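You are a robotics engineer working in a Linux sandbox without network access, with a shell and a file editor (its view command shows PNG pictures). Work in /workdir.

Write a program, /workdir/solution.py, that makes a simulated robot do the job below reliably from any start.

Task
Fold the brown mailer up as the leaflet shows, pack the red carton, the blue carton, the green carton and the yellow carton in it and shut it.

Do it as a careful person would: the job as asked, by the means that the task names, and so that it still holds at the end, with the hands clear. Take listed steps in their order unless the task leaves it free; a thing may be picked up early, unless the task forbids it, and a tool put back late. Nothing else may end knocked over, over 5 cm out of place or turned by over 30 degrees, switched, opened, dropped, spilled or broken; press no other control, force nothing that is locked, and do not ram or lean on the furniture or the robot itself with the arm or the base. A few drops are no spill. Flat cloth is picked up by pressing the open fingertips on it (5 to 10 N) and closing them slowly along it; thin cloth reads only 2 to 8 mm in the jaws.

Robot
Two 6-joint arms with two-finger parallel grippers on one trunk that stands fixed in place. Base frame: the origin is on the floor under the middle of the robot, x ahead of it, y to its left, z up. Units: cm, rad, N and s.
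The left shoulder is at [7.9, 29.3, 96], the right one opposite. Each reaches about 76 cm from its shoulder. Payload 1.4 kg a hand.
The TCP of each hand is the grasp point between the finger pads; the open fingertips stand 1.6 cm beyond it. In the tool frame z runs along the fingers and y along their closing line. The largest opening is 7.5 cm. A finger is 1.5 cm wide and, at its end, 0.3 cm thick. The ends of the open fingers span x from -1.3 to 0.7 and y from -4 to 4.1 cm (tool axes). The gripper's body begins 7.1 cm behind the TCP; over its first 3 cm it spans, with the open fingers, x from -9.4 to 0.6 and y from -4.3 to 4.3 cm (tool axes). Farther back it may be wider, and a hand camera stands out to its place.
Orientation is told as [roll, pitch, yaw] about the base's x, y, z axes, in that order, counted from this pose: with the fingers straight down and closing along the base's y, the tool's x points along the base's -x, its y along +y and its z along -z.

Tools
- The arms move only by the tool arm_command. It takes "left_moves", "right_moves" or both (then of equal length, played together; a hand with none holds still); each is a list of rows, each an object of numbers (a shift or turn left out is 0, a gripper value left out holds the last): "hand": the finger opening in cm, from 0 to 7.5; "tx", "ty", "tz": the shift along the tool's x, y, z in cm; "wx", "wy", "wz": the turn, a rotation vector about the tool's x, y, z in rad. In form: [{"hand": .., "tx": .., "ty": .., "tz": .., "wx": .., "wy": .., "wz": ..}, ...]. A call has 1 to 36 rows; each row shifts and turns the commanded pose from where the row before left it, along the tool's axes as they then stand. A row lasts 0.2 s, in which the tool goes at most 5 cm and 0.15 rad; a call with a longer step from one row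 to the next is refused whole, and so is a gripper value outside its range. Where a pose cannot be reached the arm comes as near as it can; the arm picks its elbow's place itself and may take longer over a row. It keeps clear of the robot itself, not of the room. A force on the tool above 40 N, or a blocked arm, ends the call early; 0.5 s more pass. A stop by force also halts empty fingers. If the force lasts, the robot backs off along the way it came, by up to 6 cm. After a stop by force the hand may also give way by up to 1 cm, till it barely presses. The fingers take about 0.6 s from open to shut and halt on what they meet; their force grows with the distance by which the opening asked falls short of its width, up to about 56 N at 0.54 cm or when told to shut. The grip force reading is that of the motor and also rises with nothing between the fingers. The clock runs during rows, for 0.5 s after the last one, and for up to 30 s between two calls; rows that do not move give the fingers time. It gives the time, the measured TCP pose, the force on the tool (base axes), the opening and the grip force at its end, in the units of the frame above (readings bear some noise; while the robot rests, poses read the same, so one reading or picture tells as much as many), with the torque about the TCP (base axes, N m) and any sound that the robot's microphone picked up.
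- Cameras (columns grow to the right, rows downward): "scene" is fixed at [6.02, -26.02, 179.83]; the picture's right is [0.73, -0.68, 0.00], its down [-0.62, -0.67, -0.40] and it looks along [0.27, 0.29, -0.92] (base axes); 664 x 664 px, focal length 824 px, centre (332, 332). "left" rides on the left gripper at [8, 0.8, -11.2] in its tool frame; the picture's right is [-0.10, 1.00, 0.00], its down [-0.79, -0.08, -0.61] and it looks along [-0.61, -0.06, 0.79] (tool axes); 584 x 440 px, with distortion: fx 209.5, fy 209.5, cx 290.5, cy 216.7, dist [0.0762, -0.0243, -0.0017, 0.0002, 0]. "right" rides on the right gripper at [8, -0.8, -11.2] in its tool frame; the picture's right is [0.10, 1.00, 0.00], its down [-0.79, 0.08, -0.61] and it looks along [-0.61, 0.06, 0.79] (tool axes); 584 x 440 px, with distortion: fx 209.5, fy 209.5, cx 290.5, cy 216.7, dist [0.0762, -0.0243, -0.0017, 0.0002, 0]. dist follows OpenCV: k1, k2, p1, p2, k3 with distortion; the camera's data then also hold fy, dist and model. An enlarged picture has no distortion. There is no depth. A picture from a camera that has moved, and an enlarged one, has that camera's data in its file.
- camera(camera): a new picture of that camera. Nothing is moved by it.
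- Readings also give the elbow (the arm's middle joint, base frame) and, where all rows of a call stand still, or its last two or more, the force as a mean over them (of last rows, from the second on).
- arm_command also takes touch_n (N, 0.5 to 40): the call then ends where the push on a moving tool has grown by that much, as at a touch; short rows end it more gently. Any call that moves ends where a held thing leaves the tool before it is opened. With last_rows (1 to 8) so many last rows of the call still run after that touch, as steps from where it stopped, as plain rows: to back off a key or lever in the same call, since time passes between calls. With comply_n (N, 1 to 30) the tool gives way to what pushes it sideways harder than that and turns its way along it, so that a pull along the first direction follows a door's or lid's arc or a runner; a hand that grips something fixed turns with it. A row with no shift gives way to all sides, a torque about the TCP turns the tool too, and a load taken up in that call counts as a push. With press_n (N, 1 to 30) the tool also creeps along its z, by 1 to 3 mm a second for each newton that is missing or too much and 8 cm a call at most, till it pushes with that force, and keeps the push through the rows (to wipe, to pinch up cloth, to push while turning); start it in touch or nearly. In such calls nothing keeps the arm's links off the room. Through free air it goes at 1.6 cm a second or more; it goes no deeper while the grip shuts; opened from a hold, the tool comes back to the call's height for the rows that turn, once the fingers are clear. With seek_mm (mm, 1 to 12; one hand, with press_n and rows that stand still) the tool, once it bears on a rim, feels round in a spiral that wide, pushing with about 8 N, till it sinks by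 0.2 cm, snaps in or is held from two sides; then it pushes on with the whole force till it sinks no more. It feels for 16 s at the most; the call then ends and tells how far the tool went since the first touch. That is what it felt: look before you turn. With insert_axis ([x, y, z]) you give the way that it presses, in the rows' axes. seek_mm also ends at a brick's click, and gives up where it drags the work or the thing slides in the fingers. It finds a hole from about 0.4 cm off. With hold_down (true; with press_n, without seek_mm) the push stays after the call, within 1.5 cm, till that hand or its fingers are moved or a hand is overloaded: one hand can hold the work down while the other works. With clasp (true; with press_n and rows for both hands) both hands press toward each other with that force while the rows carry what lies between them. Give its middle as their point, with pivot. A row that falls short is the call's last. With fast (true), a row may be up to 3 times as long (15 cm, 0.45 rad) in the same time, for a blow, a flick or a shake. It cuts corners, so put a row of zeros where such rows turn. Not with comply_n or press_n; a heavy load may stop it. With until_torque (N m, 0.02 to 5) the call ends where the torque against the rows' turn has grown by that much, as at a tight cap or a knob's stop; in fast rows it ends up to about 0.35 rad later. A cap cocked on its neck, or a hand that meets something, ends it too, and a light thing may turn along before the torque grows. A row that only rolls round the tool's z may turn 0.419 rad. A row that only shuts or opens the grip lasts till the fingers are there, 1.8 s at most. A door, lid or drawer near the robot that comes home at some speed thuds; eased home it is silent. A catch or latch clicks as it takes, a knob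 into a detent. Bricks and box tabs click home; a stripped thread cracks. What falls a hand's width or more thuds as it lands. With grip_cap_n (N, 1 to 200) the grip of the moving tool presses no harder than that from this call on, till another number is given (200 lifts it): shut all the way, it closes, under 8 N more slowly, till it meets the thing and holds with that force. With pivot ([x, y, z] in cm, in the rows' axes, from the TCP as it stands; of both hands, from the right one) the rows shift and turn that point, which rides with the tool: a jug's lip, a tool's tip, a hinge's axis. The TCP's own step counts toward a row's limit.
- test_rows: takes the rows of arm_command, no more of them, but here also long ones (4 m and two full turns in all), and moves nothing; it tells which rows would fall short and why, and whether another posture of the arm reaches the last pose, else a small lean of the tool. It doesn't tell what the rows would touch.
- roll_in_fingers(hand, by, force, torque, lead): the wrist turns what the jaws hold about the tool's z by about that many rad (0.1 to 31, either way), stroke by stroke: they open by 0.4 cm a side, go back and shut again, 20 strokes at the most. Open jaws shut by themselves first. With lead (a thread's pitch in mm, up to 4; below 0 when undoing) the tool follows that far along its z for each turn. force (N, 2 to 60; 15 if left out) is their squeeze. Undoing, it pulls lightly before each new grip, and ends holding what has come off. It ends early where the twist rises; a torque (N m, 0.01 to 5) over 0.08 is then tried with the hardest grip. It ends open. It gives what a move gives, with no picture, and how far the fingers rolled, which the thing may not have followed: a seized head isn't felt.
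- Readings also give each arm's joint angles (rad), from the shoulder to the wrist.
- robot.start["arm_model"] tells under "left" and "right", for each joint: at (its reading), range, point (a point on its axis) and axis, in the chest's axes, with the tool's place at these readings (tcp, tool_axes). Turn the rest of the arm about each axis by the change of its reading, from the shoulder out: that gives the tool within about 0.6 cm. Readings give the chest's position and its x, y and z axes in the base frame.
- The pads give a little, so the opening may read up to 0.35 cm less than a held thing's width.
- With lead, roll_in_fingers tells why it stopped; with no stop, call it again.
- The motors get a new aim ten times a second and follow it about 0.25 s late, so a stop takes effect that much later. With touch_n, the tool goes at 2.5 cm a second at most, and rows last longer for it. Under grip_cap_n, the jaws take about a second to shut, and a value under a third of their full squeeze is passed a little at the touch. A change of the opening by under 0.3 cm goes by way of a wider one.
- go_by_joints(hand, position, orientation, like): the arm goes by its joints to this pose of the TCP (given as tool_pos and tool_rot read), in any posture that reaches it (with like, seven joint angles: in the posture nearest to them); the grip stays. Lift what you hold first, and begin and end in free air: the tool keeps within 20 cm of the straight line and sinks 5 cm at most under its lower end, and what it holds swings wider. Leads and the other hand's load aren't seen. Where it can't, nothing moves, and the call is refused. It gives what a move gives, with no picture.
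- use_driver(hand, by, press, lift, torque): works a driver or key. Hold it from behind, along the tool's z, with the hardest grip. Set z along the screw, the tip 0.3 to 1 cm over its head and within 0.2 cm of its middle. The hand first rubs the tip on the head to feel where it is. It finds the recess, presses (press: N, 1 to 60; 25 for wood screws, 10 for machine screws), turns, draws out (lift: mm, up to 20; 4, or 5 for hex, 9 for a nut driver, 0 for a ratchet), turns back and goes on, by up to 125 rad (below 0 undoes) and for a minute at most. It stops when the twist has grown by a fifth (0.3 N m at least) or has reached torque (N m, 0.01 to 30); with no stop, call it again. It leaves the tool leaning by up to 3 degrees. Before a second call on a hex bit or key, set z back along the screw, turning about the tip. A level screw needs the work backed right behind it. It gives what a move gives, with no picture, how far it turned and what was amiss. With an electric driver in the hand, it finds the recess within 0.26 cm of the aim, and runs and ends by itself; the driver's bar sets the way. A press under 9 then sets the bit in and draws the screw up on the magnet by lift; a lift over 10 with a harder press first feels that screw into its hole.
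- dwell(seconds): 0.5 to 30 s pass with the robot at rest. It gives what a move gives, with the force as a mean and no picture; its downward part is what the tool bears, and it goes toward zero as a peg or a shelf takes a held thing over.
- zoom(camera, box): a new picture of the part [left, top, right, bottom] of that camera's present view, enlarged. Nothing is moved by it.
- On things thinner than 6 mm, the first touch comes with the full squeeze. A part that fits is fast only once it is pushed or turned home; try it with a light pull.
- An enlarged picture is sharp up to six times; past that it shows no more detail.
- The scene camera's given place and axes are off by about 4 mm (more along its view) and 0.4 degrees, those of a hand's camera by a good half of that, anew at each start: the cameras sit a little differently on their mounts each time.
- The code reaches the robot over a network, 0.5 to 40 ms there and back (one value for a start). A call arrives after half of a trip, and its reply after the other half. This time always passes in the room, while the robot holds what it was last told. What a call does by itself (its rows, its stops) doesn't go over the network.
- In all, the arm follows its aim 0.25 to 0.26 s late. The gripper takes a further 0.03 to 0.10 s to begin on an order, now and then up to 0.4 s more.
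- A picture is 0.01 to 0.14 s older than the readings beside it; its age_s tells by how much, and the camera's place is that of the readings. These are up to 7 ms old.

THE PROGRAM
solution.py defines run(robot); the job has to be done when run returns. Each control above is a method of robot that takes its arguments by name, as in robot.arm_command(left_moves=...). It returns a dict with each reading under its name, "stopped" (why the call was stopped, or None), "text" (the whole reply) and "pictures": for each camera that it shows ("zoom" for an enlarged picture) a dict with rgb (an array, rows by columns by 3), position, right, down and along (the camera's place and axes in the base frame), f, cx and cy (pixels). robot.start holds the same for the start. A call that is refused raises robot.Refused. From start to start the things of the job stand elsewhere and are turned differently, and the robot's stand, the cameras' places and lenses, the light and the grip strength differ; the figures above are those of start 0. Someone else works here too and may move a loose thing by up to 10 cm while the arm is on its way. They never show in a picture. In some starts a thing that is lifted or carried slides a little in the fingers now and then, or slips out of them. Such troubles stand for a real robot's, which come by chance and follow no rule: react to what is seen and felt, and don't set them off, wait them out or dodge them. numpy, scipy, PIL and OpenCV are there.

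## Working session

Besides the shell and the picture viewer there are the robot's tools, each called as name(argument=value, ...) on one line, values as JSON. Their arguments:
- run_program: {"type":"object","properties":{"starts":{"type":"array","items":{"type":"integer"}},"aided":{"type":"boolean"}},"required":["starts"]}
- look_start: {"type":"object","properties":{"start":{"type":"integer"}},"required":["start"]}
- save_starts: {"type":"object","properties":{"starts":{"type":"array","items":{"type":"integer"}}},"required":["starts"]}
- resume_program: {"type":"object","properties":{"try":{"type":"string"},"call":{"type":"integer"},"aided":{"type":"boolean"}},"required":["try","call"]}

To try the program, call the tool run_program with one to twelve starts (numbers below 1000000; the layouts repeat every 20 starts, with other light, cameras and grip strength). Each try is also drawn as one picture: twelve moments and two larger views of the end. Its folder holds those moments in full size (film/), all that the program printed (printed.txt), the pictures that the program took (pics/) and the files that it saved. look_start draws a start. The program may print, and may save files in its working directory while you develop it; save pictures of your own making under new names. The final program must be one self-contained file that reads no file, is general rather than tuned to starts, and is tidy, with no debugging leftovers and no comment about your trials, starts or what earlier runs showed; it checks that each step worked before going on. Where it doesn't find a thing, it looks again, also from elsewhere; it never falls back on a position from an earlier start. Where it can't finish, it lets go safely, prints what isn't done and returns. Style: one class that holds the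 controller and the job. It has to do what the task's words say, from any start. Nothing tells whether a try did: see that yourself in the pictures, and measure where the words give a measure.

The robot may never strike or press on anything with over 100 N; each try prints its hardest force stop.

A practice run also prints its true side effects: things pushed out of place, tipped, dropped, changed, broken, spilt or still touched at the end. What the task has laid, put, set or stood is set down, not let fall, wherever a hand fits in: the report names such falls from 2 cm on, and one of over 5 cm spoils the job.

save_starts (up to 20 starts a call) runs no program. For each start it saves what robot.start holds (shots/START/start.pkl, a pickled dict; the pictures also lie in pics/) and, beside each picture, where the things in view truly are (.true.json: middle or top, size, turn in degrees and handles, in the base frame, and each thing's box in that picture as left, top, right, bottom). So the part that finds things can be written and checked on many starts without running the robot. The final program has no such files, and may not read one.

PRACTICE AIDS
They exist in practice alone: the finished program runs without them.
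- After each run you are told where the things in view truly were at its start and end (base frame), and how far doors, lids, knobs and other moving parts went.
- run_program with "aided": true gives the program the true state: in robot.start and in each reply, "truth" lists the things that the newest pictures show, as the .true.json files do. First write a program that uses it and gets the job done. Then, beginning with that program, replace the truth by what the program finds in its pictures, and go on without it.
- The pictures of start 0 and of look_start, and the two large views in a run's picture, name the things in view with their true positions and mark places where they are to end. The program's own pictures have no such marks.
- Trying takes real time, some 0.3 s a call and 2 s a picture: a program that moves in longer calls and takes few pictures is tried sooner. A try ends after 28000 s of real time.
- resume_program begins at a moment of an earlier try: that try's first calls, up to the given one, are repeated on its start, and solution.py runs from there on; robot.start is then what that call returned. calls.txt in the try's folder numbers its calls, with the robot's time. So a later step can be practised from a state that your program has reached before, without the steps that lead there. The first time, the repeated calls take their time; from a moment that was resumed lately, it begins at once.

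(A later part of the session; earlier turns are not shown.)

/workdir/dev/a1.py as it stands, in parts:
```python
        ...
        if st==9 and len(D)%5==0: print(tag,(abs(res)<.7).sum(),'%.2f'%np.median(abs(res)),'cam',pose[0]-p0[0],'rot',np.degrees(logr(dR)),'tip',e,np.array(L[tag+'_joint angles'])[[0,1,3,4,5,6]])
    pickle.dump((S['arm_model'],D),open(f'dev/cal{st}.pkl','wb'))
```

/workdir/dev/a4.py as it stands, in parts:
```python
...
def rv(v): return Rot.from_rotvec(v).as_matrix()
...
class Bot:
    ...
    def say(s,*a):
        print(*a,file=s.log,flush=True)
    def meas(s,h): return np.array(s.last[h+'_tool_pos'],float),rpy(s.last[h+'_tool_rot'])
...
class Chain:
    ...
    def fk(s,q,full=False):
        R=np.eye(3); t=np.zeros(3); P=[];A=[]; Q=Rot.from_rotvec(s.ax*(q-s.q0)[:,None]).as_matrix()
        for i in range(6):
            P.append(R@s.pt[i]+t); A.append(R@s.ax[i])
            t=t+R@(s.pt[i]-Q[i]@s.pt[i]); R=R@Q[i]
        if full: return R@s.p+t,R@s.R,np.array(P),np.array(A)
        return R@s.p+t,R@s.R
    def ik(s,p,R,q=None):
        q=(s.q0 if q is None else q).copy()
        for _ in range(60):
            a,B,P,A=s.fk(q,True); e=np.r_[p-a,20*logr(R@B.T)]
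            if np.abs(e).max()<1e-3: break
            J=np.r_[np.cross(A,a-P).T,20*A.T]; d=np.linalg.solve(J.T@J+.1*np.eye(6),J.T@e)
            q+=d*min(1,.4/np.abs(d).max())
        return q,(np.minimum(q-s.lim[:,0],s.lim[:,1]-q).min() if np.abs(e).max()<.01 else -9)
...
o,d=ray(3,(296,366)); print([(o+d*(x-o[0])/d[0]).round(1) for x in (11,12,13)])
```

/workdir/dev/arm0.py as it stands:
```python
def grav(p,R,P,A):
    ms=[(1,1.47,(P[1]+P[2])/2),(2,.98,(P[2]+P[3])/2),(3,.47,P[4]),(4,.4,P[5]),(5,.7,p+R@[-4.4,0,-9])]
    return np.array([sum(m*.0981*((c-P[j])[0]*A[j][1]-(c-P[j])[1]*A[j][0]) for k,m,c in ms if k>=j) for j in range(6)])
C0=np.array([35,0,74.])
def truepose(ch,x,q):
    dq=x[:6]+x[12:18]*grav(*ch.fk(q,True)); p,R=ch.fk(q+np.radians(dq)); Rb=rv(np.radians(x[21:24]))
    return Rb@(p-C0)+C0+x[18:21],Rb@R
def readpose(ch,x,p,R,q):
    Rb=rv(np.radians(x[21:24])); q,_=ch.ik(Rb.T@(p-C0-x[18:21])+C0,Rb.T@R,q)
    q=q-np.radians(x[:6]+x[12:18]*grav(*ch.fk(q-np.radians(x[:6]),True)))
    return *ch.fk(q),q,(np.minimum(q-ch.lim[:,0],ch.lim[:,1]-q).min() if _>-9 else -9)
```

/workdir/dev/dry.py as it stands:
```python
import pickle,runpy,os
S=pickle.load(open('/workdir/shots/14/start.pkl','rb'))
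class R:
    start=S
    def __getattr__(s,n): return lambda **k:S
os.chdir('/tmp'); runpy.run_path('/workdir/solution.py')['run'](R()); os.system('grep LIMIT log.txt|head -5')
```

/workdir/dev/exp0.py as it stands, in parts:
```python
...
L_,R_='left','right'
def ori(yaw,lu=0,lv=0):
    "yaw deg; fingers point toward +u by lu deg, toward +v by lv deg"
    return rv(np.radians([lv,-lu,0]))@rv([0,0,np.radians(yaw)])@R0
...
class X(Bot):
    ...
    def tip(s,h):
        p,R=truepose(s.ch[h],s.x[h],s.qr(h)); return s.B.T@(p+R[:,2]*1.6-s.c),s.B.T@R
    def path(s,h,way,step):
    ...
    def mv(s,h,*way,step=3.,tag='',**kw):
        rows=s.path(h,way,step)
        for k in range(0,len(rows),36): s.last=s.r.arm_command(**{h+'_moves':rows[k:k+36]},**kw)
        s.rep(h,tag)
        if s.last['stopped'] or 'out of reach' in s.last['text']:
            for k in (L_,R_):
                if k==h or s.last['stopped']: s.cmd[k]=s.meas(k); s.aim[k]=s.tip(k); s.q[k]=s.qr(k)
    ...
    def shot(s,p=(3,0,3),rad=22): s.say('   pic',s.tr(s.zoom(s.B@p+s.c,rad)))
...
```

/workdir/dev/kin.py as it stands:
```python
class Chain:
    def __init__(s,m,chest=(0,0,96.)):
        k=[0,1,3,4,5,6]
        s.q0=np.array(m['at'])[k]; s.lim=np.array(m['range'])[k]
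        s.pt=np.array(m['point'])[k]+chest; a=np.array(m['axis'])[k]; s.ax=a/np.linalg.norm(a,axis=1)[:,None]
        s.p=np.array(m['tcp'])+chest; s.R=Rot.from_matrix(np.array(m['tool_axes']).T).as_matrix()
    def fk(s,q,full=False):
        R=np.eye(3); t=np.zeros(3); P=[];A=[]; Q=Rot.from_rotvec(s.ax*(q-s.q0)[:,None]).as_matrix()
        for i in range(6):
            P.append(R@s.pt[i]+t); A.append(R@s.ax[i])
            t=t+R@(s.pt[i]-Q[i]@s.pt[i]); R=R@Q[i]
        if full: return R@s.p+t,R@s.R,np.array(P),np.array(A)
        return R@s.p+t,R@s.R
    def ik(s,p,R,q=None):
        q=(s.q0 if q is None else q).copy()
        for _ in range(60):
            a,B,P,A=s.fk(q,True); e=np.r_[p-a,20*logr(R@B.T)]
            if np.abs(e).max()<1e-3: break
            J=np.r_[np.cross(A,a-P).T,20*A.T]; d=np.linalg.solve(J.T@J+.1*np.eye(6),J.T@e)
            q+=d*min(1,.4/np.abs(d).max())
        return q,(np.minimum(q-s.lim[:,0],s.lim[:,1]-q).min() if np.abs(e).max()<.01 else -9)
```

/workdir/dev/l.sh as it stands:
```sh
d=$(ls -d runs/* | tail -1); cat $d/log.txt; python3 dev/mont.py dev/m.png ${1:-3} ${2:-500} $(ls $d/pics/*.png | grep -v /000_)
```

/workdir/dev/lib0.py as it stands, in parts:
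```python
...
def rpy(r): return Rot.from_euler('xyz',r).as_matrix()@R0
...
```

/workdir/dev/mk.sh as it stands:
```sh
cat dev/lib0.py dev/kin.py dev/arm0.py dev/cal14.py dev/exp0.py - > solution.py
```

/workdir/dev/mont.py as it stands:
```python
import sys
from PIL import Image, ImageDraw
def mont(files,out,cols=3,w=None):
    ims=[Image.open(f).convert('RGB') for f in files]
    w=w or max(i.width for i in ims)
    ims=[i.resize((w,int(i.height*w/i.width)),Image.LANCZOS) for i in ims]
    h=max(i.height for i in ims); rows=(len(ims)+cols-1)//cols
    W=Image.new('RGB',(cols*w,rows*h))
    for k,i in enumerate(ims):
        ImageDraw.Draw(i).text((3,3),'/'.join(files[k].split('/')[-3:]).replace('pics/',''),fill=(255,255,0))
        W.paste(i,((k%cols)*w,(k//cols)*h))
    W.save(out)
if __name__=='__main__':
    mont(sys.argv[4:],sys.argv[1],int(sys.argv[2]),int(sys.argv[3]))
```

```bash
cd /workdir; export OMP_NUM_THREADS=1; cat > dev/model.py <<'E'
"""My own MuJoCo stand-in of the cell, built from measurements."""
import numpy as np, mujoco, pickle, cv2
from scipy.spatial.transform import Rotation as Rot
exec(open('/workdir/dev/lib0.py').read()); exec(open('/workdir/dev/kin.py').read())
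f=lambda v:' '.join('%.6f'%x for x in np.ravel(v)); m_=lambda v:f(np.array(v)/100)
quat=lambda R:f(np.roll(Rot.from_matrix(R).as_quat(),1))
def slab(z,x0,t,tb=None,i=0): return [(.6,i,z),(.6,t,z),(x0,i,z),(x0,tb or t,z)]
FING=[slab(0,-.55,.2)+slab(-1.3,-1.8,.47)+slab(-2.7,-3.15,.75),slab(-2.7,-3.15,.75)+slab(-4.8,-5.3,1.5),slab(-4.8,-5.3,1.5)+slab(-6.6,-9.4,2.2)+slab(-7.8,-9.4,2.4)]
def arm_xml(h,ch):
    P,A=ch.pt,ch.ax; R=ch.R; tip=ch.p+R[:,2]*1.6; T=lambda v:tip+R@v; n=h[0]
    up=np.cross(P[3]-P[2],A[2]); up/=np.linalg.norm(up); up*=np.sign(up[2]); out=P[4]-T([-4.4,0,-17.9]); out=A[4]*np.sign(out@A[4])
    cap=lambda nm,a,b,r,t='capsule':f'<geom name="{n}_{nm}" class="{n}" type="{t}" fromto="{m_(a)} {m_(b)}" size="{r/100}"/>'
    box=lambda nm,c,s:f'<geom name="{n}_{nm}" class="{n}" type="box" pos="{m_(T(c))}" quat="{quat(R)}" size="{m_(s)}"/>'
    G=['',cap('upper',P[1],P[2],3.5),cap('fore',P[2]+up*5.8,P[3],3.5),cap('l4',P[3],P[4]+out*2.5,2.8)+cap('m5',P[4],P[4]+out*5.7,3.,'cylinder'),
       cap('m6',T([-4.4,0,-14.8]),T([-4.4,0,-20.5]),2.9,'cylinder'),
       cap('mg',T([-4.4,0,-9]),T([-4.4,0,-14.8]),2.9,'cylinder')+box('rail',[-4.4,0,-8.6],[5,4.3,.8])+box('plug',[-8.4,0,-10.5],[1,1.5,1.5])+box('cam',[8.7,.8 if n=='l' else -.8,-13.8],[1.3,1.1,1.3])+box('stalk',[3,0,-13.8],[5,.5,.5])]
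    G[5]+=f'<site name="{n}_tip" pos="{m_(tip)}" quat="{quat(R)}"/>'
    for s in (1,-1):
        G[5]+=f'<body name="{n}_f{s}" pos="{m_(tip)}" quat="{quat(R)}" gravcomp="1"><joint name="{n}_g{s}" type="slide" axis="0 {s} 0" range="0 .0375" armature="1" damping="150"/><inertial pos="-.02 0 -.05" mass=".07" diaginertia="5e-5 5e-5 5e-5"/>'+''.join(f'<geom name="{n}_f{s}_{k}" class="{n}" type="mesh" mesh="f{s}_{k}"/>' for k in range(3))+'</body>'
    com=[P[0],(P[1]+P[2])/2,(P[2]+P[3])/2,P[4],P[5],T([-4.4,0,-11])]; mass=[.2,1.47,.98,.47,.4,.55]; x=''
    for i in range(6):
        x+=f'<body name="{n}{i}" gravcomp="1"><inertial pos="{m_(com[i])}" mass="{mass[i]}" diaginertia="{f([mass[i]*.002]*3)}"/><joint name="{n}{i}" pos="{m_(P[i])}" axis="{f(A[i])}" ref="{ch.q0[i]}" range="{f(ch.lim[i])}" armature="{.032 if i<3 else .002}" damping="{KD[i]}" frictionloss="{FR[i]}" solimpfriction=".999 .9999 .001"/>{G[i]}'
    return x+'</body>'*6
KP=[80,80,80,10,10,10]; KD=[5,5,5,1.5,1.5,1.5]; FR=[.3,.6,.6,.08,.08,.08]
# panels: name, parent, pivot(u,v), axis, convex pieces
def panels():
    rect=lambda a,b,c,d:[(a,c),(b,c),(b,d),(a,d)]
    ear=np.array([(10.43,8.5),(10.27,10.75),(8.83,13.22),(5.8,13.22),(5.42,12.85),(5.42,8.5)])
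    tk=[(20.55,7.25),(23.15,7.25),(24.0,7.08),(24.72,6.6),(25.2,5.88),(25.37,5.03)]
    out=[('base',None,None,None,[rect(-5.15,5.15,-8.83,8.83)]),('F','base',(-5.15,0),(0,1,0),[rect(-10.62,-5.15,1.08,8.5),rect(-10.62,-5.15,-8.5,-1.08),rect(-9.6,-5.15,-1.08,1.08)]),('B','base',(5.15,0),(0,-1,0),[rect(5.15,10.65,-8.5,8.5)]),
         ('Lid','B',(10.65,0),(0,-1,0),[rect(10.65,20.55,-7.72,7.72)]),('T','Lid',(20.55,0),(0,-1,0),[tk+[(u,-v) for u,v in tk[::-1]]])]
    for S,s in (('L',1),('R',-1)):
        for nm,par,v,poly in (('fe','F',8.5,ear*[-1,1]),('be','B',8.5,ear),('o','base',8.83,[(-5.15,8.83),(5.15,8.83),(5.28,9.4),(5.28,14.33),(-5.28,14.33),(-5.28,9.4)]),('t',S+'o',14.33,rect(-4.87,4.87,14.33,15.)),
              ('i',S+'t',15.,[(-4.85,15),(4.85,15),(4.56,20.3),(-4.56,20.3)]),('w','Lid',7.72,[(10.87,7.72),(11.0,8.4),(11.35,9.2),(11.85,9.9),(12.8,10.8),(13.85,11.55),(15.0,12.3),(18.25,12.3),(19.85,7.72)])):
            out.append((S+nm,par,(0,s*v),(s,0,0),[np.array(poly)*[1,s]]))
    return out
PAN=panels()
def build(AM,c=(33.47,.27),yaw=.123,extra='',mu=1.,mut=.38,muc=.3):
    ch={h:Chain(AM[h]) for h in AM}; assets=''
    for s in (1,-1):
        for k in range(3): assets+=f'<mesh name="f{s}_{k}" vertex="{m_(np.array(FING[k])*[1,s,1])}"/>'
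    def body(nm):
        nonlocal assets
        _,par,piv,ax,polys=[p for p in PAN if p[0]==nm][0]
        x=f'<body name="base" pos="{m_([*c,74.15])}" euler="0 0 {yaw}"><freejoint name="base"/>' if par is None else f'<body name="{nm}"><joint name="{nm}" pos="{m_([*piv,0])}" axis="{f(ax)}" range="-1 3.1" armature="2e-6"/>'
        for k,p in enumerate(polys):
            assets+=f'<mesh name="p{nm}{k}" vertex="{m_([(u,v,z) for u,v in p for z in (-.15,.15)])}"/>'
            x+=f'<geom name="p_{nm}_{k}" type="mesh" mesh="p{nm}{k}" density="170" contype="4" conaffinity="15" friction="{muc}" rgba=".75 .6 .4 1"/>'
        return x+''.join(body(p[0]) for p in PAN if p[1]==nm)+'</body>'
    B=body('base')
    xml=f'''<mujoco><compiler angle="radian"/><option timestep=".001" integrator="implicitfast" cone="elliptic" impratio="10"/>
<default><geom solref=".004 1" solimp=".95 .99 .001"/><default class="l"><geom contype="1" conaffinity="14" priority="2" friction="{mu}" rgba=".3 .35 .5 1"/></default><default class="r"><geom contype="2" conaffinity="13" priority="2" friction="{mu}" rgba=".3 .45 .35 1"/></default></default>
<asset>{assets}</asset><worldbody><geom name="table" type="box" pos=".45 0 .72" size=".35 .5 .02" contype="8" conaffinity="7" priority="1" friction="{mut}" rgba=".6 .6 .6 1"/>
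<geom name="beam" type="box" pos=".05 0 .853" size=".118 .415 .04" contype="8" conaffinity="7" group="2"/>{arm_xml('left',ch['left'])}{arm_xml('right',ch['right'])}{B}{extra}</worldbody>
<equality><joint joint1="l_g1" joint2="l_g-1" solref=".003 1"/><joint joint1="r_g1" joint2="r_g-1" solref=".003 1"/></equality>
<actuator>{''.join(''.join(f'<position joint="{n}{i}" kp="{KP[i]}"/>' for i in range(6))+f'<position joint="{n}_g1" kp="40000" forcerange="-112 112"/>' for n in 'lr')}</actuator></mujoco>'''
    m=mujoco.MjModel.from_xml_string(xml); return m,mujoco.MjData(m),ch
def render(m,d,eye,at,n=300,fov=.35):
    eye=np.array(eye)/100; a=np.array(at)/100-eye; a/=np.linalg.norm(a); r=np.cross(a,[0,0,1.]); r/=np.linalg.norm(r); dn=np.cross(a,r)
    g=np.linspace(-fov,fov,n); V=(a+g[None,:,None]*r+g[:,None,None]*dn).reshape(-1,3); V/=np.linalg.norm(V,axis=1)[:,None]
    gid=np.zeros(n*n,np.int32); dist=np.zeros(n*n); N=np.zeros(n*n*3)
    mujoco.mj_multiRay(m,d,eye,V.ravel(),np.array([1,1,0,0,0,0],np.uint8),1,-1,gid,dist,N,n*n,3.)
    sh=.7+.3*(N.reshape(-1,3)@[-.45,.35,.8]); im=(m.geom_rgba[gid,:3]*sh[:,None]*255).reshape(n,n,3); b=m.geom_bodyid[gid].reshape(n,n)
    im[:-1,:-1][(b[1:,:-1]!=b[:-1,:-1])|(b[:-1,1:]!=b[:-1,:-1])]*=.4
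    return im.astype('u1')[...,::-1].copy()
E
cat > dev/a5.py <<'E'
from model import *
import re
AM=pickle.load(open('shots/14/start.pkl','rb'))['arm_model']; m,d,ch=build(AM)
T=pickle.load(open('runs/007_start14/T.pkl','rb')); names=[m.geom(i).name for i in range(m.ngeom)]
LG=[i for i,n in enumerate(names) if n[:2]=='l_' and n!='l_upper']; RG=[i for i,n in enumerate(names) if n[:2]=='r_']
out={}
for qs,qr,gl,gr,t in T:
    k=re.findall(r'row (\d+): the arm would meet (.*?);',t)
    if not k: continue
    row=int(k[0][0]); G=[names.index('beam')] if 'body' in k[0][1] else RG; r=[]
    for kk in (row-2,row-1):
        d.qpos[:6]=qs[max(kk,0)]; d.qpos[8:14]=qr; mujoco.mj_kinematics(m,d)
        r.append(min((mujoco.mj_geomDistance(m,d,a,b,.3,None)*100,names[a],names[b]) for a in LG for b in G))
    out.setdefault(r[1][1:],[]).append('%.1f-%.1f'%(r[1][0],r[0][0]))
for k,v in out.items(): print(k,*sorted(v))
E
python3 dev/a5.py
```

```text
('l_f-1_2', 'beam') -0.6-0.0 -1.0--0.4 -1.3--0.6 -2.0--1.3 -2.1--1.8 -2.3--2.0 -2.4--1.8 -2.8--2.0 -3.1--2.4
('l_f-1_1', 'beam') -0.8--0.2 0.0-0.0 0.5-0.0
('l_f-1_0', 'beam') -0.4-0.2 -0.6-0.0 -0.7--0.1 -0.8--0.1 -0.8--0.2 -0.9--0.2 -0.9--0.2 -2.1--1.5 -2.9--2.8 -3.0--2.9
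('l_f1_0', 'beam') -0.7-0.0 -0.9--0.2 -0.9--0.3 -1.2--0.5 -3.6--3.5 -3.7--3.2
('l_rail', 'beam') -0.7--0.1 -0.9--0.7 -1.4--1.3 -1.5--0.9 -1.5--0.9 -1.6--0.8 -1.6--0.8 -1.6--1.0 -1.7--1.0 -1.8--1.2 -1.8--1.3 -2.0--1.2 -2.3--1.6 0.0-2.8
('l_f1_2', 'beam') -0.5--0.2 -0.9--0.2 -1.3--0.5 -2.0--1.2 -2.2--1.3
('l_f1_1', 'beam') -1.9--1.1 -2.0--1.3
('l_cam', 'beam') -1.1--1.1 -1.3--1.0 -1.4--1.3 -1.4--1.4 -1.9--1.6 -2.0--1.9 -2.1--1.9 -2.1--2.0 -2.1--2.0 -2.2--2.1 -2.3--1.7 -2.3--2.2 -2.4--2.2 -2.4--2.2 -2.7--2.6 -3.0--2.6 -3.1--3.0 -3.2--3.1 -3.3--3.1 -3.4--3.2 -3.4--3.2 -3.5--3.2 -3.5--3.2 -3.5--3.3 -3.6--3.3 -3.6--3.4 -3.7--3.4
('l_stalk', 'beam') -0.7--0.5 -1.4--1.2
('l_plug', 'r_stalk') 0.0-0.0
('l_rail', 'r_rail') -0.8--0.4 -1.0--0.8 -1.0--0.9 -1.1--0.6 -1.1--0.7 -1.2--1.0 -1.2--1.1 -1.7--1.4 -1.8--1.7 -1.9--1.7 -2.1--1.7 -2.2--1.7 -2.3--2.0 -2.4--2.2 -2.6--2.0 -3.1--3.0 -3.5--3.3
('l_rail', 'r_f1_2') -1.6--1.0 -2.0--2.1 -2.2--1.6
('l_f-1_2', 'r_rail') -0.2--0.2 -1.5--1.2 -1.8--1.3 -2.2--1.9 -3.8--3.4
('l_m5', 'r_m5') -0.2-0.0 -0.3-0.1 -0.3-0.2 -0.4-0.0 -0.4-0.0 -0.5--0.0 -0.5--0.0 -0.6--0.0 -0.8--0.2 -1.0--0.3
('l_plug', 'r_rail') -0.9--0.3 -1.6--2.7
('l_f1_2', 'r_rail') -0.2-0.1 -2.3--1.9 -2.9--2.8
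('l_rail', 'r_f-1_2') -0.2-0.0 -1.6--1.1 -1.7--1.3
('l_f-1_2', 'r_f1_2') -2.4--2.1
('l_cam', 'r_mg') -3.0--2.1
('l_plug', 'r_f-1_2') -0.9--0.5
('l_f-1_2', 'r_f-1_2') -1.7--1.4
('l_cam', 'r_cam') -1.1--1.1 -2.4--1.5 0.0-1.0
('l_mg', 'r_cam') -0.8--0.3 -1.3--0.7 -1.6--1.0 -2.4--2.7 -2.8--2.3
('l_m6', 'r_cam') -0.0-0.0 -0.0-0.6 -0.1-0.2 -0.2-0.0 -0.2-0.3 -0.2-0.4 -0.4--0.1 -0.4-0.3 -0.6--0.2 0.1-0.7 1.4-0.0
('l_fore', 'r_m5') 1.1-1.5 1.4-1.7
('l_mg', 'r_stalk') -0.8--0.3 -2.4--2.0
('l_m5', 'r_stalk') -0.3-0.0
('l_m5', 'r_cam') -0.2-0.6 -0.4-0.7 -0.6--0.2 -0.6--0.3 -0.7--0.4
('l_fore', 'r_cam') 1.2-0.0 1.3-1.8
('l_stalk', 'r_stalk') -0.8--0.7
('l_l4', 'r_m5') -0.4-0.1
('l_f1_2', 'r_f1_2') 0.0-0.0
```

```bash
cd /workdir; export OMP_NUM_THREADS=1; cat > dev/a6.py <<'E'
from model import *
import re
np.set_printoptions(suppress=True,precision=1)
AM=pickle.load(open('shots/14/start.pkl','rb'))['arm_model']; ch=Chain(AM['left'])
T=pickle.load(open('runs/007_start14/T.pkl','rb')); o=[]
for qs,qr,gl,gr,t in T[:80]:
    k=re.findall(r'row (\d+): the arm would meet (.*?); short by ([\d.]+)',t)
    if not k: continue
    row=int(k[0][0]); q=qs[row-2]; p,R=ch.fk(q); tip=p+R[:,2]*1.6
    o.append((tip[2],'tip%s cam%s mot%s q%s'%(tip[::2],(tip+R@[8.7,.8,-13.8]),(tip+R@[-4.4,0,-9])[::2],q[1:4])))
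for x in sorted(o)[::3]: print(x[1])
E
python3 dev/a6.py
```

```text
tip[16.9 74.6] cam[10.8  6.1 89.7] mot[22.8 82.7] q[0.5 2.2 0.6]
tip[17.5 74.8] cam[ 9.  17.  88.7] mot[21.9 83.7] q[0.3 2.5 0.4]
tip[19.8 75. ] cam[13.7 23.  87.5] mot[23.1 84.3] q[0.2 2.6 0.2]
tip[18.7 75.1] cam[20.  30.6 88. ] mot[21.4 84. ] q[0.2 2.6 0.4]
tip[20.7 75.2] cam[15.  27.7 87.6] mot[23.1 84.7] q[0.1 2.7 0.2]
tip[20.  75.5] cam[12.3 26.5 88.2] mot[22.2 84.9] q[0.1 2.7 0.2]
tip[17.1 75.7] cam[10.  15.9 89.6] mot[22.5 83.7] q[0.2 2.6 0.2]
tip[19.2 75.7] cam[10.3 13.5 88.6] mot[22.8 85.1] q[0.3 2.4 0.3]
tip[18.7 75.8] cam[17.3 18.9 89.6] mot[22.1 84.4] q[0.4 2.2 0.5]
tip[21.2 76. ] cam[15.2 29.3 87.8] mot[24.8 85.3] q[0.1 2.6 0.3]
tip[20.8 76. ] cam[18.2 23.3 88. ] mot[21.5 85.6] q[0.2 2.5 0.2]
tip[20.7 76.1] cam[11.1 24.2 88.6] mot[23.4 85.6] q[0.1 2.7 0.3]
tip[20.7 76.2] cam[17.1 27.  90.1] mot[22.  85.1] q[0.2 2.6 0.4]
tip[20.1 76.2] cam[18.5 26.4 89.8] mot[21.3 85.4] q[0.2 2.5 0.4]
tip[18.5 80.4] cam[ 7.4 20.3 91.7] mot[20.7 90.1] q[-0.2  2.7  0.4]
tip[17.8 81.4] cam[ 6.7 21.4 93.3] mot[20.4 91. ] q[-0.4  2.7  0.6]
tip[18.7 81.8] cam[16.  25.2 93.3] mot[18.  91.5] q[-0.2  2.6  0.5]
tip[17.3 82. ] cam[12.8 25.4 96.9] mot[22.9 90.1] q[0.1 2.4 0.8]
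tip[18.1 82.4] cam[15.9 18.9 93.7] mot[16.5 92. ] q[-0.   2.4  0.4]
tip[17.5 82.8] cam[14.4 27.3 95.6] mot[17.  92.2] q[-0.3  2.6  0.6]
tip[18.2 83.2] cam[ 9.2 19.5 95.5] mot[19.4 92.6] q[-0.   2.4  0.7]
tip[17.1 83.7] cam[14.1 15.7 98.8] mot[22.5 91.5] q[0.3 2.1 0.9]
tip[17.4 84.5] cam[ 6.1 14.9 96.1] mot[19.8 93.7] q[-0.4  2.7  0.6]
tip[21.4 85.3] cam[13.2 26.6 97.5] mot[23.9 94.9] q[-0.2  2.5  0.7]
tip[16.9 86. ] cam[ 6.3 19.9 96.1] mot[18.3 95.9] q[-0.4  2.6  0.6]
tip[14.9 86.7] cam[12.3 25.8 96.6] mot[10.7 95.8] q[-0.6  2.7  0.6]
```

```bash
cd /workdir; export OMP_NUM_THREADS=1; sed -i 's/pos=".05 0 .853" size=".118 .415 .04"/pos=".05 0 .828" size=".118 .44 .03"/' dev/model.py; python3 - <<'E'
s=open('dev/a5.py').read()
s=s.replace("in T:","in T[:80]:").replace("append('%.1f-%.1f'%(r[1][0],r[0][0]))","append('%.1f(%d,%d,%d)'%(r[0][0],*(d.site('l_tip').xpos*100)))")
open('dev/a6.py','w').write(s)
E
python3 dev/a6.py; python3 - <<'E'
import sys; sys.path.insert(0,'dev')
from model import *
exec(open('dev/exp0.py').read())
AM=pickle.load(open('shots/14/start.pkl','rb'))['arm_model']; m,d,ch=build(AM); B=rv([0,0,.123]); R=B@ori(-90,0,-20); p=B@[-11.8,9.33,10.67]+[33.47,.27,74]
q,_=ch['left'].ik(p-R[:,2]*1.6,R); print(q,p); d.qpos[:6]=q; mujoco.mj_kinematics(m,d)
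names=[m.geom(i).name for i in range(m.ngeom)]
print(sorted((round(mujoco.mj_geomDistance(m,d,a,names.index(b),.3,None)*100,1),names[a],b) for a in range(m.ngeom) if names[a][:3] in('l_f','l_c','l_r') for b in ('beam','l_upper'))[:6])
E
```

```text
('l_f-1_1', 'beam') -0.1(16,16,81) -0.2(18,13,81) -0.5(17,13,81) -0.5(17,20,81) -0.5(17,6,82) 0.5(17,15,82)
('l_f-1_0', 'beam') -0.0(16,15,83) -0.0(16,19,79) -0.1(16,20,81) -0.1(16,8,82) -0.2(16,15,84) -0.2(16,9,83) -0.2(17,13,82) -0.4(16,16,79) -0.5(16,17,82) 0.0(16,20,80) 0.0(9,20,86) 1.5(18,20,84) 3.4(19,17,87) 3.8(20,19,85)
('l_f1_0', 'beam') -0.0(12,6,85) -0.0(16,12,85) -0.1(13,6,85) -0.2(16,15,82) -0.2(16,19,84) -0.3(16,11,82) -0.3(16,11,83) -0.3(16,16,81) -0.4(16,12,84) -0.4(16,18,85) 0.0(14,12,86) 0.0(16,18,81)
('l_f-1_2', 'beam') -0.0(16,18,74) -0.5(17,15,79) -0.5(17,7,79)
('l_f1_1', 'beam') -0.6(17,21,80) 0.0(16,9,82) 0.0(17,11,81)
('l_f1_2', 'beam') -0.1(15,15,75) 0.0(15,15,75) 0.0(16,11,75) 0.3(21,19,75) 1.9(17,17,87)
('l_rail', 'beam') -0.1(18,8,75) -0.2(17,16,74) -0.2(20,18,75) -0.3(16,9,75) -0.3(19,14,74) -0.4(16,15,74) -0.4(18,13,75) -0.5(16,9,74) -0.6(16,11,74) -0.6(17,20,75) -0.7(17,11,74) -0.7(21,13,75) -0.8(17,8,74) -0.8(20,14,76) -0.8(20,19,76) -0.8(20,20,75) -0.9(18,20,74) -0.9(20,11,75) -1.0(18,9,75) -1.0(19,17,76) -1.0(19,21,76) -1.2(19,15,76) -1.2(19,19,75) -1.3(20,17,75) -1.4(19,15,75) 0.0(16,14,75) 0.0(20,20,75) 0.2(16,6,74) 0.4(23,13,76)
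('l_cam', 'beam') -0.6(21,15,75) 0.0(19,20,75) 0.1(22,18,75) 0.2(19,17,75) 0.2(21,20,75) 0.3(20,19,75)
[ 0.94 -0.07  2.38  0.53  1.4  -0.48] [20.61  8.08 84.67]
[(-1.3, 'l_fore', 'l_upper'), (3.1, 'l_f-1_0', 'beam'), (3.1, 'l_f-1_1', 'beam'), (3.7, 'l_f1_0', 'beam'), (3.8, 'l_f-1_2', 'beam'), (3.8, 'l_f1_1', 'beam')]
```

```bash
cd /workdir; export OMP_NUM_THREADS=1; sh dev/mk.sh <<'E'
def run(robot):
    b=X(robot); K=[]
    for O in (ori(0,0,-20),ori(-70,15,0)):
      b.mv(L_,([3,24,8],O,0),([3,24,1],)); b.mv(L_,([3,24,0],),step=.5)
      for d in ([0,0,-.3],[0,0,-.6],[0,0,-1],[.7,0,-1],[-.7,0,-1],[0,.7,-1],[0,-.7,-1],[0,0,-1],[0,0,-1],[0,0,-.5]):
        rows=b.path(L_,[(np.array([3,24,0])+d,)],.5); b.last=robot.arm_command(left_moves=rows+[{}]*4); K.append((b.q[L_],b.last))
        if b.last['stopped']: b.say(b.last['stopped']); b.cmd[L_]=b.meas(L_); b.aim[L_]=b.tip(L_)
      b.mv(L_,([3,24,3],))
    pickle.dump(K,open('K.pkl','wb'))
    b.mv(R_,([0,-12,15],ori(30,0,10),0),([0,0,2],)); b.mv(R_,([0,0,-.6],),step=.5,tag='hold')
    for lv in (0,-25,-50):
        O=ori(0,0,lv); b.say('LEAN',lv)
        b.mv(L_,([2.5,22,3],O,0),([2.5,21.5,1],)); b.mv(L_,([2.5,21.3,-.25],),step=.5,tag='down')
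        b.mv(L_,([2.5,19.6,-.2],),step=.4,tag='push')
        for v,z in ((19.6,.6),(19.4,1.5),(18.6,3),(17,4)): b.mv(L_,([2.5,v,z],),step=.4,tag='arc')
        b.shot((0,14,2),12)
        b.mv(L_,([2.5,23,4],),step=1,tag='release')
E
python3 dev/dry.py
```

```text
(no output)
```

run_program(starts=[14], aided=true)

```text
start 14: the program ran to its end; ended at 84 s after 55 calls; force stops 5, the hardest at 49 N; side effects: mailer is still touched; picture: runs/008_start14/film.png
truly, at the start (base frame, cm): brown mailer middle [33.5, 0.3, 74.1], turned -83.0 degrees; red carton middle [50.5, 20.3, 75.0], turned -134.0 degrees; brown mailer inside top [33.9, 0.3, 74.3], turned -83.0 degrees; blue carton middle [49.8, -21.6, 75.0], turned 89.0 degrees; green carton middle [58.0, 20.4, 75.0], turned 83.0 degrees; yellow carton middle [55.6, -16.1, 75.0], turned -110.0 degrees; brown mailer right inner wall middle [35.6, -17.3, 74.1], turned to -0.0 degrees (shut 90.0, open 0.0); brown mailer left inner wall middle [31.3, 17.8, 74.1], turned to -0.0 degrees (shut 90.0, open 0.0); brown mailer right wall top middle [35.3, -14.3, 74.1], turned to -0.0 degrees (shut 90.0, open 0.0); brown mailer right front ear middle [27.1, -11.3, 74.1], turned to -0.0 degrees (shut 90.0, open 0.0); brown mailer left wall top middle [31.7, 14.8, 74.1], turned to -0.0 degrees (shut 90.0, open 0.0); brown mailer right outer wall middle [34.9, -11.3, 74.1], turned to -0.0 degrees (shut 90.0, open 0.0)
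truly, at the end (base frame, cm): brown mailer middle [33.5, -0.4, 74.1], turned -84.0 degrees; red carton middle [50.5, 20.3, 75.0], turned -134.0 degrees; brown mailer inside top [33.9, -0.3, 74.3], turned -84.0 degrees; blue carton middle [49.8, -21.6, 75.0], turned 89.0 degrees; green carton middle [58.0, 20.4, 75.0], turned 83.0 degrees; yellow carton middle [55.6, -16.1, 75.0], turned -110.0 degrees; brown mailer front wall middle [25.7, -1.2, 74.2], turned to 0.2 degrees (shut 90.0, open 0.0); brown mailer back wall middle [41.4, 0.4, 74.2], turned to 0.0 degrees (shut 90.0, open 0.0); brown mailer left inner wall middle [31.8, 17.2, 74.6], turned to 4.9 degrees (shut 90.0, open 0.0); brown mailer left wall top middle [32.0, 14.2, 74.2], turned to 4.4 degrees (shut 90.0, open 0.0); brown mailer right outer wall middle [34.7, -11.9, 74.2], turned to 0.2 degrees (shut 90.0, open 0.0); brown mailer left outer wall middle [32.4, 11.2, 74.1], turned to -0.0 degrees (shut 90.0, open 0.0); brown mailer right front ear middle [26.8, -11.8, 74.2], turned to 0.0 degrees (shut 90.0, open 0.0); brown mailer left front ear middle [24.7, 9.5, 74.2], turned to 0.0 degrees (shut 90.0, open 0.0); brown mailer right back ear middle [42.3, -10.3, 74.2], turned to 0.0 degrees (shut 90.0, open 0.0); brown mailer left back ear middle [40.2, 11.1, 74.2], turned to 0.0 degrees (shut 90.0, open 0.0)
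truly, parts that move: brown mailer right inner wall turns from 90 (shut) to 0 (open) degrees: -0 at the start, -0 to -0 on the way, -0 at the end; brown mailer left inner wall turns from 90 (shut) to 0 (open) degrees: -0 at the start, -0 to 19.5 on the way, 4.9 at the end; brown mailer right wall top turns from 90 (shut) to 0 (open) degrees: -0 at the start, -0 to -0 on the way, -0 at the end; brown mailer right front ear turns from 90 (shut) to 0 (open) degrees: -0 at the start, -0 to -0 on the way, 0 at the end; brown mailer left wall top turns from 90 (shut) to 0 (open) degrees: -0 at the start, -0 to 19.1 on the way, 4.4 at the end; brown mailer right outer wall turns from 90 (shut) to 0 (open) degrees: -0 at the start, -0 to 0.2 on the way, 0.2 at the end; brown mailer left outer wall turns from 90 (shut) to 0 (open) degrees: -0 at the start, -0 to 12.9 on the way, -0 at the end; brown mailer left back ear turns from 90 (shut) to 0 (open) degrees: 0 at the start, 0 to 0 on the way, 0 at the end
```

```bash
cd /workdir; sh dev/l.sh | tail -n +7 | cut -c1-170; cat dev/lib0.py dev/kin.py dev/cal14.py - > dev/a7.py <<'E'
np.set_printoptions(suppress=True,linewidth=200,precision=2)
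ch=Chain(AM['left']); E=[];T=[]
for qc,L in pickle.load(open('runs/008_start14/K.pkl','rb')):
    p=np.array(L['left_tool_pos']); q=ch.ik(p,rpy(L['left_tool_rot']),qc)[0]; _,_,P,A=ch.fk(q,True); tau=np.cross(A,p-P)/100@L['left_contact_force']+A@L['left_ft_torque']
    E.append(q-qc); T.append(tau); print((q-qc)*100,tau,L['left_contact_force'])
E=np.array(E);T=np.array(T); print([np.polyfit(E[:,i],T[:,i],1) for i in range(6)])
E
python3 dev/a7.py
```

```text
stopped in row 5 (left hand): the force on the tool passed its limit at 44 N (the readings are from after the stop); the commanded pose is now the measured one
stopped in row 4 (left hand): the force on the tool passed its limit at 49 N (the readings are from after the stop); the commanded pose is now the measured one
stopped in row 4 (left hand): the force on the tool passed its limit at 43 N (the readings are from after the stop); the commanded pose is now the measured one
 42.4 l aim [ 3. 24.  3.] at [ 3.2  24.08  2.39] F [ 0.2 -0.4 -2.1] w 0.03   box[0.  0.  0.1] 0/0
 46.7 r aim [0. 0. 2.] at [-0.26 -0.3   2.06] F [-2.7 -1.8  1.3] w 0.0   box[0.  0.  0.1] 0/0
hold 48.5 r aim [ 0.   0.  -0.6] at [-0.09 -0.09  0.06] F [ 0.1 -0.8 11.7] w 0.0   box[0.  0.  0.1] 0/0
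LEAN 0
 51.4 l aim [ 2.5 21.5  1. ] at [ 2.06 22.04  0.91] F [-0.3  0.   1.7] w 0.03   box[0.  0.  0.1] 0/0
down 52.5 l aim [ 2.5  21.3  -0.25] at [ 2.17 21.77 -0.16] F [-2.1  2.6 10.6] w 0.03   box[0.  0.  0.1] 0/0
push 54.1 l aim [ 2.5 19.6 -0.2] at [ 2.16 21.59 -0.18] F [ 0.4  6.6 13.3] w 0.03   box[0.  0.  0.1] 0/0
arc 55.0 l aim [ 2.5 19.6  0.6] at [ 2.12 20.66  0.04] F [ 0.5  0.7 -3.2] w 0.03   box[0.  0.  0.1] 0/0
arc 56.2 l aim [ 2.5 19.4  1.5] at [ 2.16 20.56  0.91] F [-0.   2.9 -3.1] w 0.03   box[0.  0.  0.1] 0/0 Li=1 Lt=2 Lo=2
arc 57.7 l aim [ 2.5 18.6  3. ] at [ 2.16 20.21  2.38] F [ 0.8  5.1 -1.7] w 0.03   box[0.  0.  0.1] 0/0 Li=6 Lt=7 Lo=5
arc 59.3 l aim [ 2.5 17.   4. ] at [ 2.14 19.27  3.53] F [0.4 6.9 0.5] w 0.03   box[0.  0.  0.1] 0/0 Li=19 Lt=19
   pic box[0.  0.  0.1] 0/0 Li=19 Lt=19
release 61.0 l aim [ 2.5 23.   4. ] at [ 2.25 23.24  3.62] F [ 3.3 -1.1 -1.9] w 0.03   box[0.  0.  0.1] 0/0 Li=3 Lt=2
LEAN -25
 62.6 l aim [ 2.5 21.5  1. ] at [ 1.98 21.89  0.85] F [-0.7 -0.2  1.4] w 0.03   box[0.  0.  0.1] 0/0 Li=3 Lt=2
down 63.7 l aim [ 2.5  21.3  -0.25] at [ 2.14 21.69 -0.08] F [-1.1  7.6 19.6] w 0.03   box[0.  0.  0.1] 0/0 Li=3 Lt=2
push 65.3 l aim [ 2.5 19.6 -0.2] at [ 1.88 21.49 -0.21] F [ 2.6 19.4 31.9] w 0.03   box[0.  0.  0.1] 0/0 Li=3 Lt=2
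arc 66.2 l aim [ 2.5 19.6  0.6] at [ 2.09 20.93  0.03] F [ 0.5 -0.5  0.1] w 0.01   box[0.  0.  0.1] 0/0 Li=3 Lt=2
arc 67.4 l aim [ 2.5 19.4  1.5] at [ 2.2  20.48  0.64] F [ 0.4  4.1 -2.3] w 0.01   box[0.  0.  0.1] 0/0 Li=5 Lt=5
arc 68.9 l aim [ 2.5 18.6  3. ] at [ 2.2  20.02  1.99] F [ 1.1  7.3 -2. ] w 0.01   box[ 0.  -0.1  0.1] 0/0 Li=12 Lt=12
arc 70.5 l aim [ 2.5 17.   4. ] at [ 2.19 19.12  2.81] F [2.  9.9 0.9] w 0.01   box[-0.1 -0.5  0.1] 0/0 Li=18 Lt=15
   pic box[-0.1 -0.5  0.1] 0/0 Li=18 Lt=15
release 72.2 l aim [ 2.5 23.   4. ] at [ 2.41 23.07  3.44] F [ 1.3  0.3 -2.1] w 0.01   box[-0.1 -0.5  0.1] 0/0 Li=5 Lt=4
LEAN -50
 73.8 l aim [ 2.5 21.5  1. ] at [ 1.94 21.9   0.64] F [0.5 0.9 1.2] w 0.01   box[-0.1 -0.5  0.1] 0/0 Li=5 Lt=4
down 74.9 l aim [ 2.5  21.3  -0.25] at [ 2.07 21.4   0.03] F [-1.   9.5 12.8] w 0.01   box[-0.1 -0.5  0.1] 0/0 Li=5 Lt=4
push 76.4 l aim [ 2.5 19.6 -0.2] at [ 2.1  20.6   0.15] F [-2.2 -0.3  1.6] w 0.01 stopped in row 5 (left hand): the force on the tool passed its limit at 40 N (the readin
arc 77.5 l aim [ 2.5 19.6  0.6] at [ 2.17 19.83  0.31] F [ 1.5  3.1 -2.3] w 0.01   box[-0.1 -0.5  0.1] 0/0 Li=5 Lt=4
arc 78.7 l aim [ 2.5 19.4  1.5] at [ 2.4  19.64  1.04] F [ 1.9  2.9 -2.4] w 0.01   box[-0.  -0.5  0.1] -1/0 Li=6 Lt=6 Lo=2
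arc 80.2 l aim [ 2.5 18.6  3. ] at [ 2.53 18.87  2.56] F [ 1.9  2.6 -3.1] w 0.01   box[-0.  -0.6  0.1] -1/0 Li=10 Lt=11 Lo=7
arc 81.8 l aim [ 2.5 17.   4. ] at [ 2.31 17.24  3.66] F [ 1.6  3.1 -1.1] w 0.01   box[-0.1 -0.7  0.1] -1/0 Li=15 Lt=15 Lo=12
   pic box[-0.1 -0.7  0.2] -1/0 Li=15 Lt=15 Lo=12
release 83.5 l aim [ 2.5 23.   4. ] at [ 2.77 22.91  3.99] F [-2.5 -1.1  1.4] w 0.01   box[-0.1 -0.7  0.1] -1/0 Li=4 Lt=4
[-0.34 -0.51 -0.56  2.01  0.39 -0.85] [-0.68 -2.21 -1.01  0.28 -0.09 -0.03] [-0.2, 2.6, 8.5]
[-0.41 -1.11 -0.76  3.12  0.16 -0.9 ] [-1.26 -3.98 -1.35  0.81 -0.16 -0.03] [-1.8, 4.9, 16.2]
[-0.77 -1.6  -1.35  5.14 -0.65 -0.94] [-2.45 -6.93 -3.16  0.85 -0.21 -0.02] [-0.5, 8.9, 26.4]
[-0.72 -1.7  -0.77  6.66 -0.69 -0.68] [-2.43 -6.43 -2.66  1.06 -0.16 -0.02] [-1.1, 8.8, 24.9]
[-0.92 -1.59 -1.43  3.62 -0.87 -1.08] [-3.41 -7.82 -4.51  0.43  0.09 -0.12] [2.5, 12.5, 28.9]
[-0.39 -1.42 -0.86  3.67 -2.94  1.18] [-2.04 -6.   -2.55  0.88 -0.38  0.05] [-1.0, 7.4, 23.4]
[-1.42 -1.85 -1.32  6.52  1.62 -1.74] [-3.69 -7.75 -3.58  0.93  0.36 -0.17] [-0.4, 13.4, 29.5]
[-0.75 -1.59 -1.44  5.33 -0.22  0.56] [-2.32 -6.54 -3.29  0.63 -0.27  0.09] [0.6, 8.0, 24.4]
[-0.85 -1.56 -1.42  5.29 -0.42  0.47] [-2.14 -6.71 -3.25  0.76 -0.4   0.13] [0.3, 7.4, 25.4]
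[-0.76 -0.55 -1.04  3.17 -0.23  0.55] [-2.03 -3.61 -2.37 -0.07  0.27 -0.04] [1.8, 6.8, 12.2]
[-0.2  -0.59 -0.83  2.32 -0.11  0.76] [ 0.4  -2.79 -0.67  0.52  0.27  0.08] [-3.7, -0.9, 13.7]
[ 0.11 -1.41 -1.04  3.62  0.38  0.79] [ 1.71 -5.53 -1.99  0.55  0.07  0.1 ] [-6.4, -5.0, 25.4]
[ 0.03 -1.86 -1.06  5.09  0.52  0.62] [ 1.91 -7.18 -3.09  0.37  0.25  0.07] [-6.0, -6.0, 31.8]
[ 0.79 -2.34 -0.45  6.83  0.38  1.81] [ 2.85 -7.75 -2.5   1.   -0.13  0.25] [-9.9, -8.6, 35.9]
[ 0.06 -1.92 -1.3   2.84  1.94 -0.42] [ 2.01 -7.13 -3.56 -0.04  0.27 -0.  ] [-5.0, -6.5, 30.7]
[ 1.85 -3.57 -0.61  3.45  0.73  2.66] [ 1.51 -5.01 -2.22  0.16  0.04  0.1 ] [-4.7, -4.8, 22.2]
[ 0.69 -2.76 -0.26  4.7   5.03 -0.51] [ 1.2  -4.02 -1.55  0.31  0.25  0.01] [-4.3, -3.5, 18.2]
[ 0.47 -3.19 -0.74  4.69  1.46 -0.21] [ 1.22 -3.96 -1.24  0.51  0.25  0.04] [-5.1, -3.4, 18.6]
[ 0.72 -2.94 -0.88  4.76  1.86  0.08] [ 1.61 -4.03 -1.27  0.52  0.06  0.08] [-5.7, -4.7, 18.8]
[ 0.37 -0.3  -0.52  2.04  1.28 -0.29] [ 2.55 -6.55 -2.58  0.53  0.17  0.1 ] [-7.3, -8.0, 29.2]
[array([234.7 ,   0.01]), array([22.45, -5.21]), array([194.4 ,  -0.61]), array([13.52, -0.02]), array([ 9.36, -0.02]), array([6.79, 0.03])]
```

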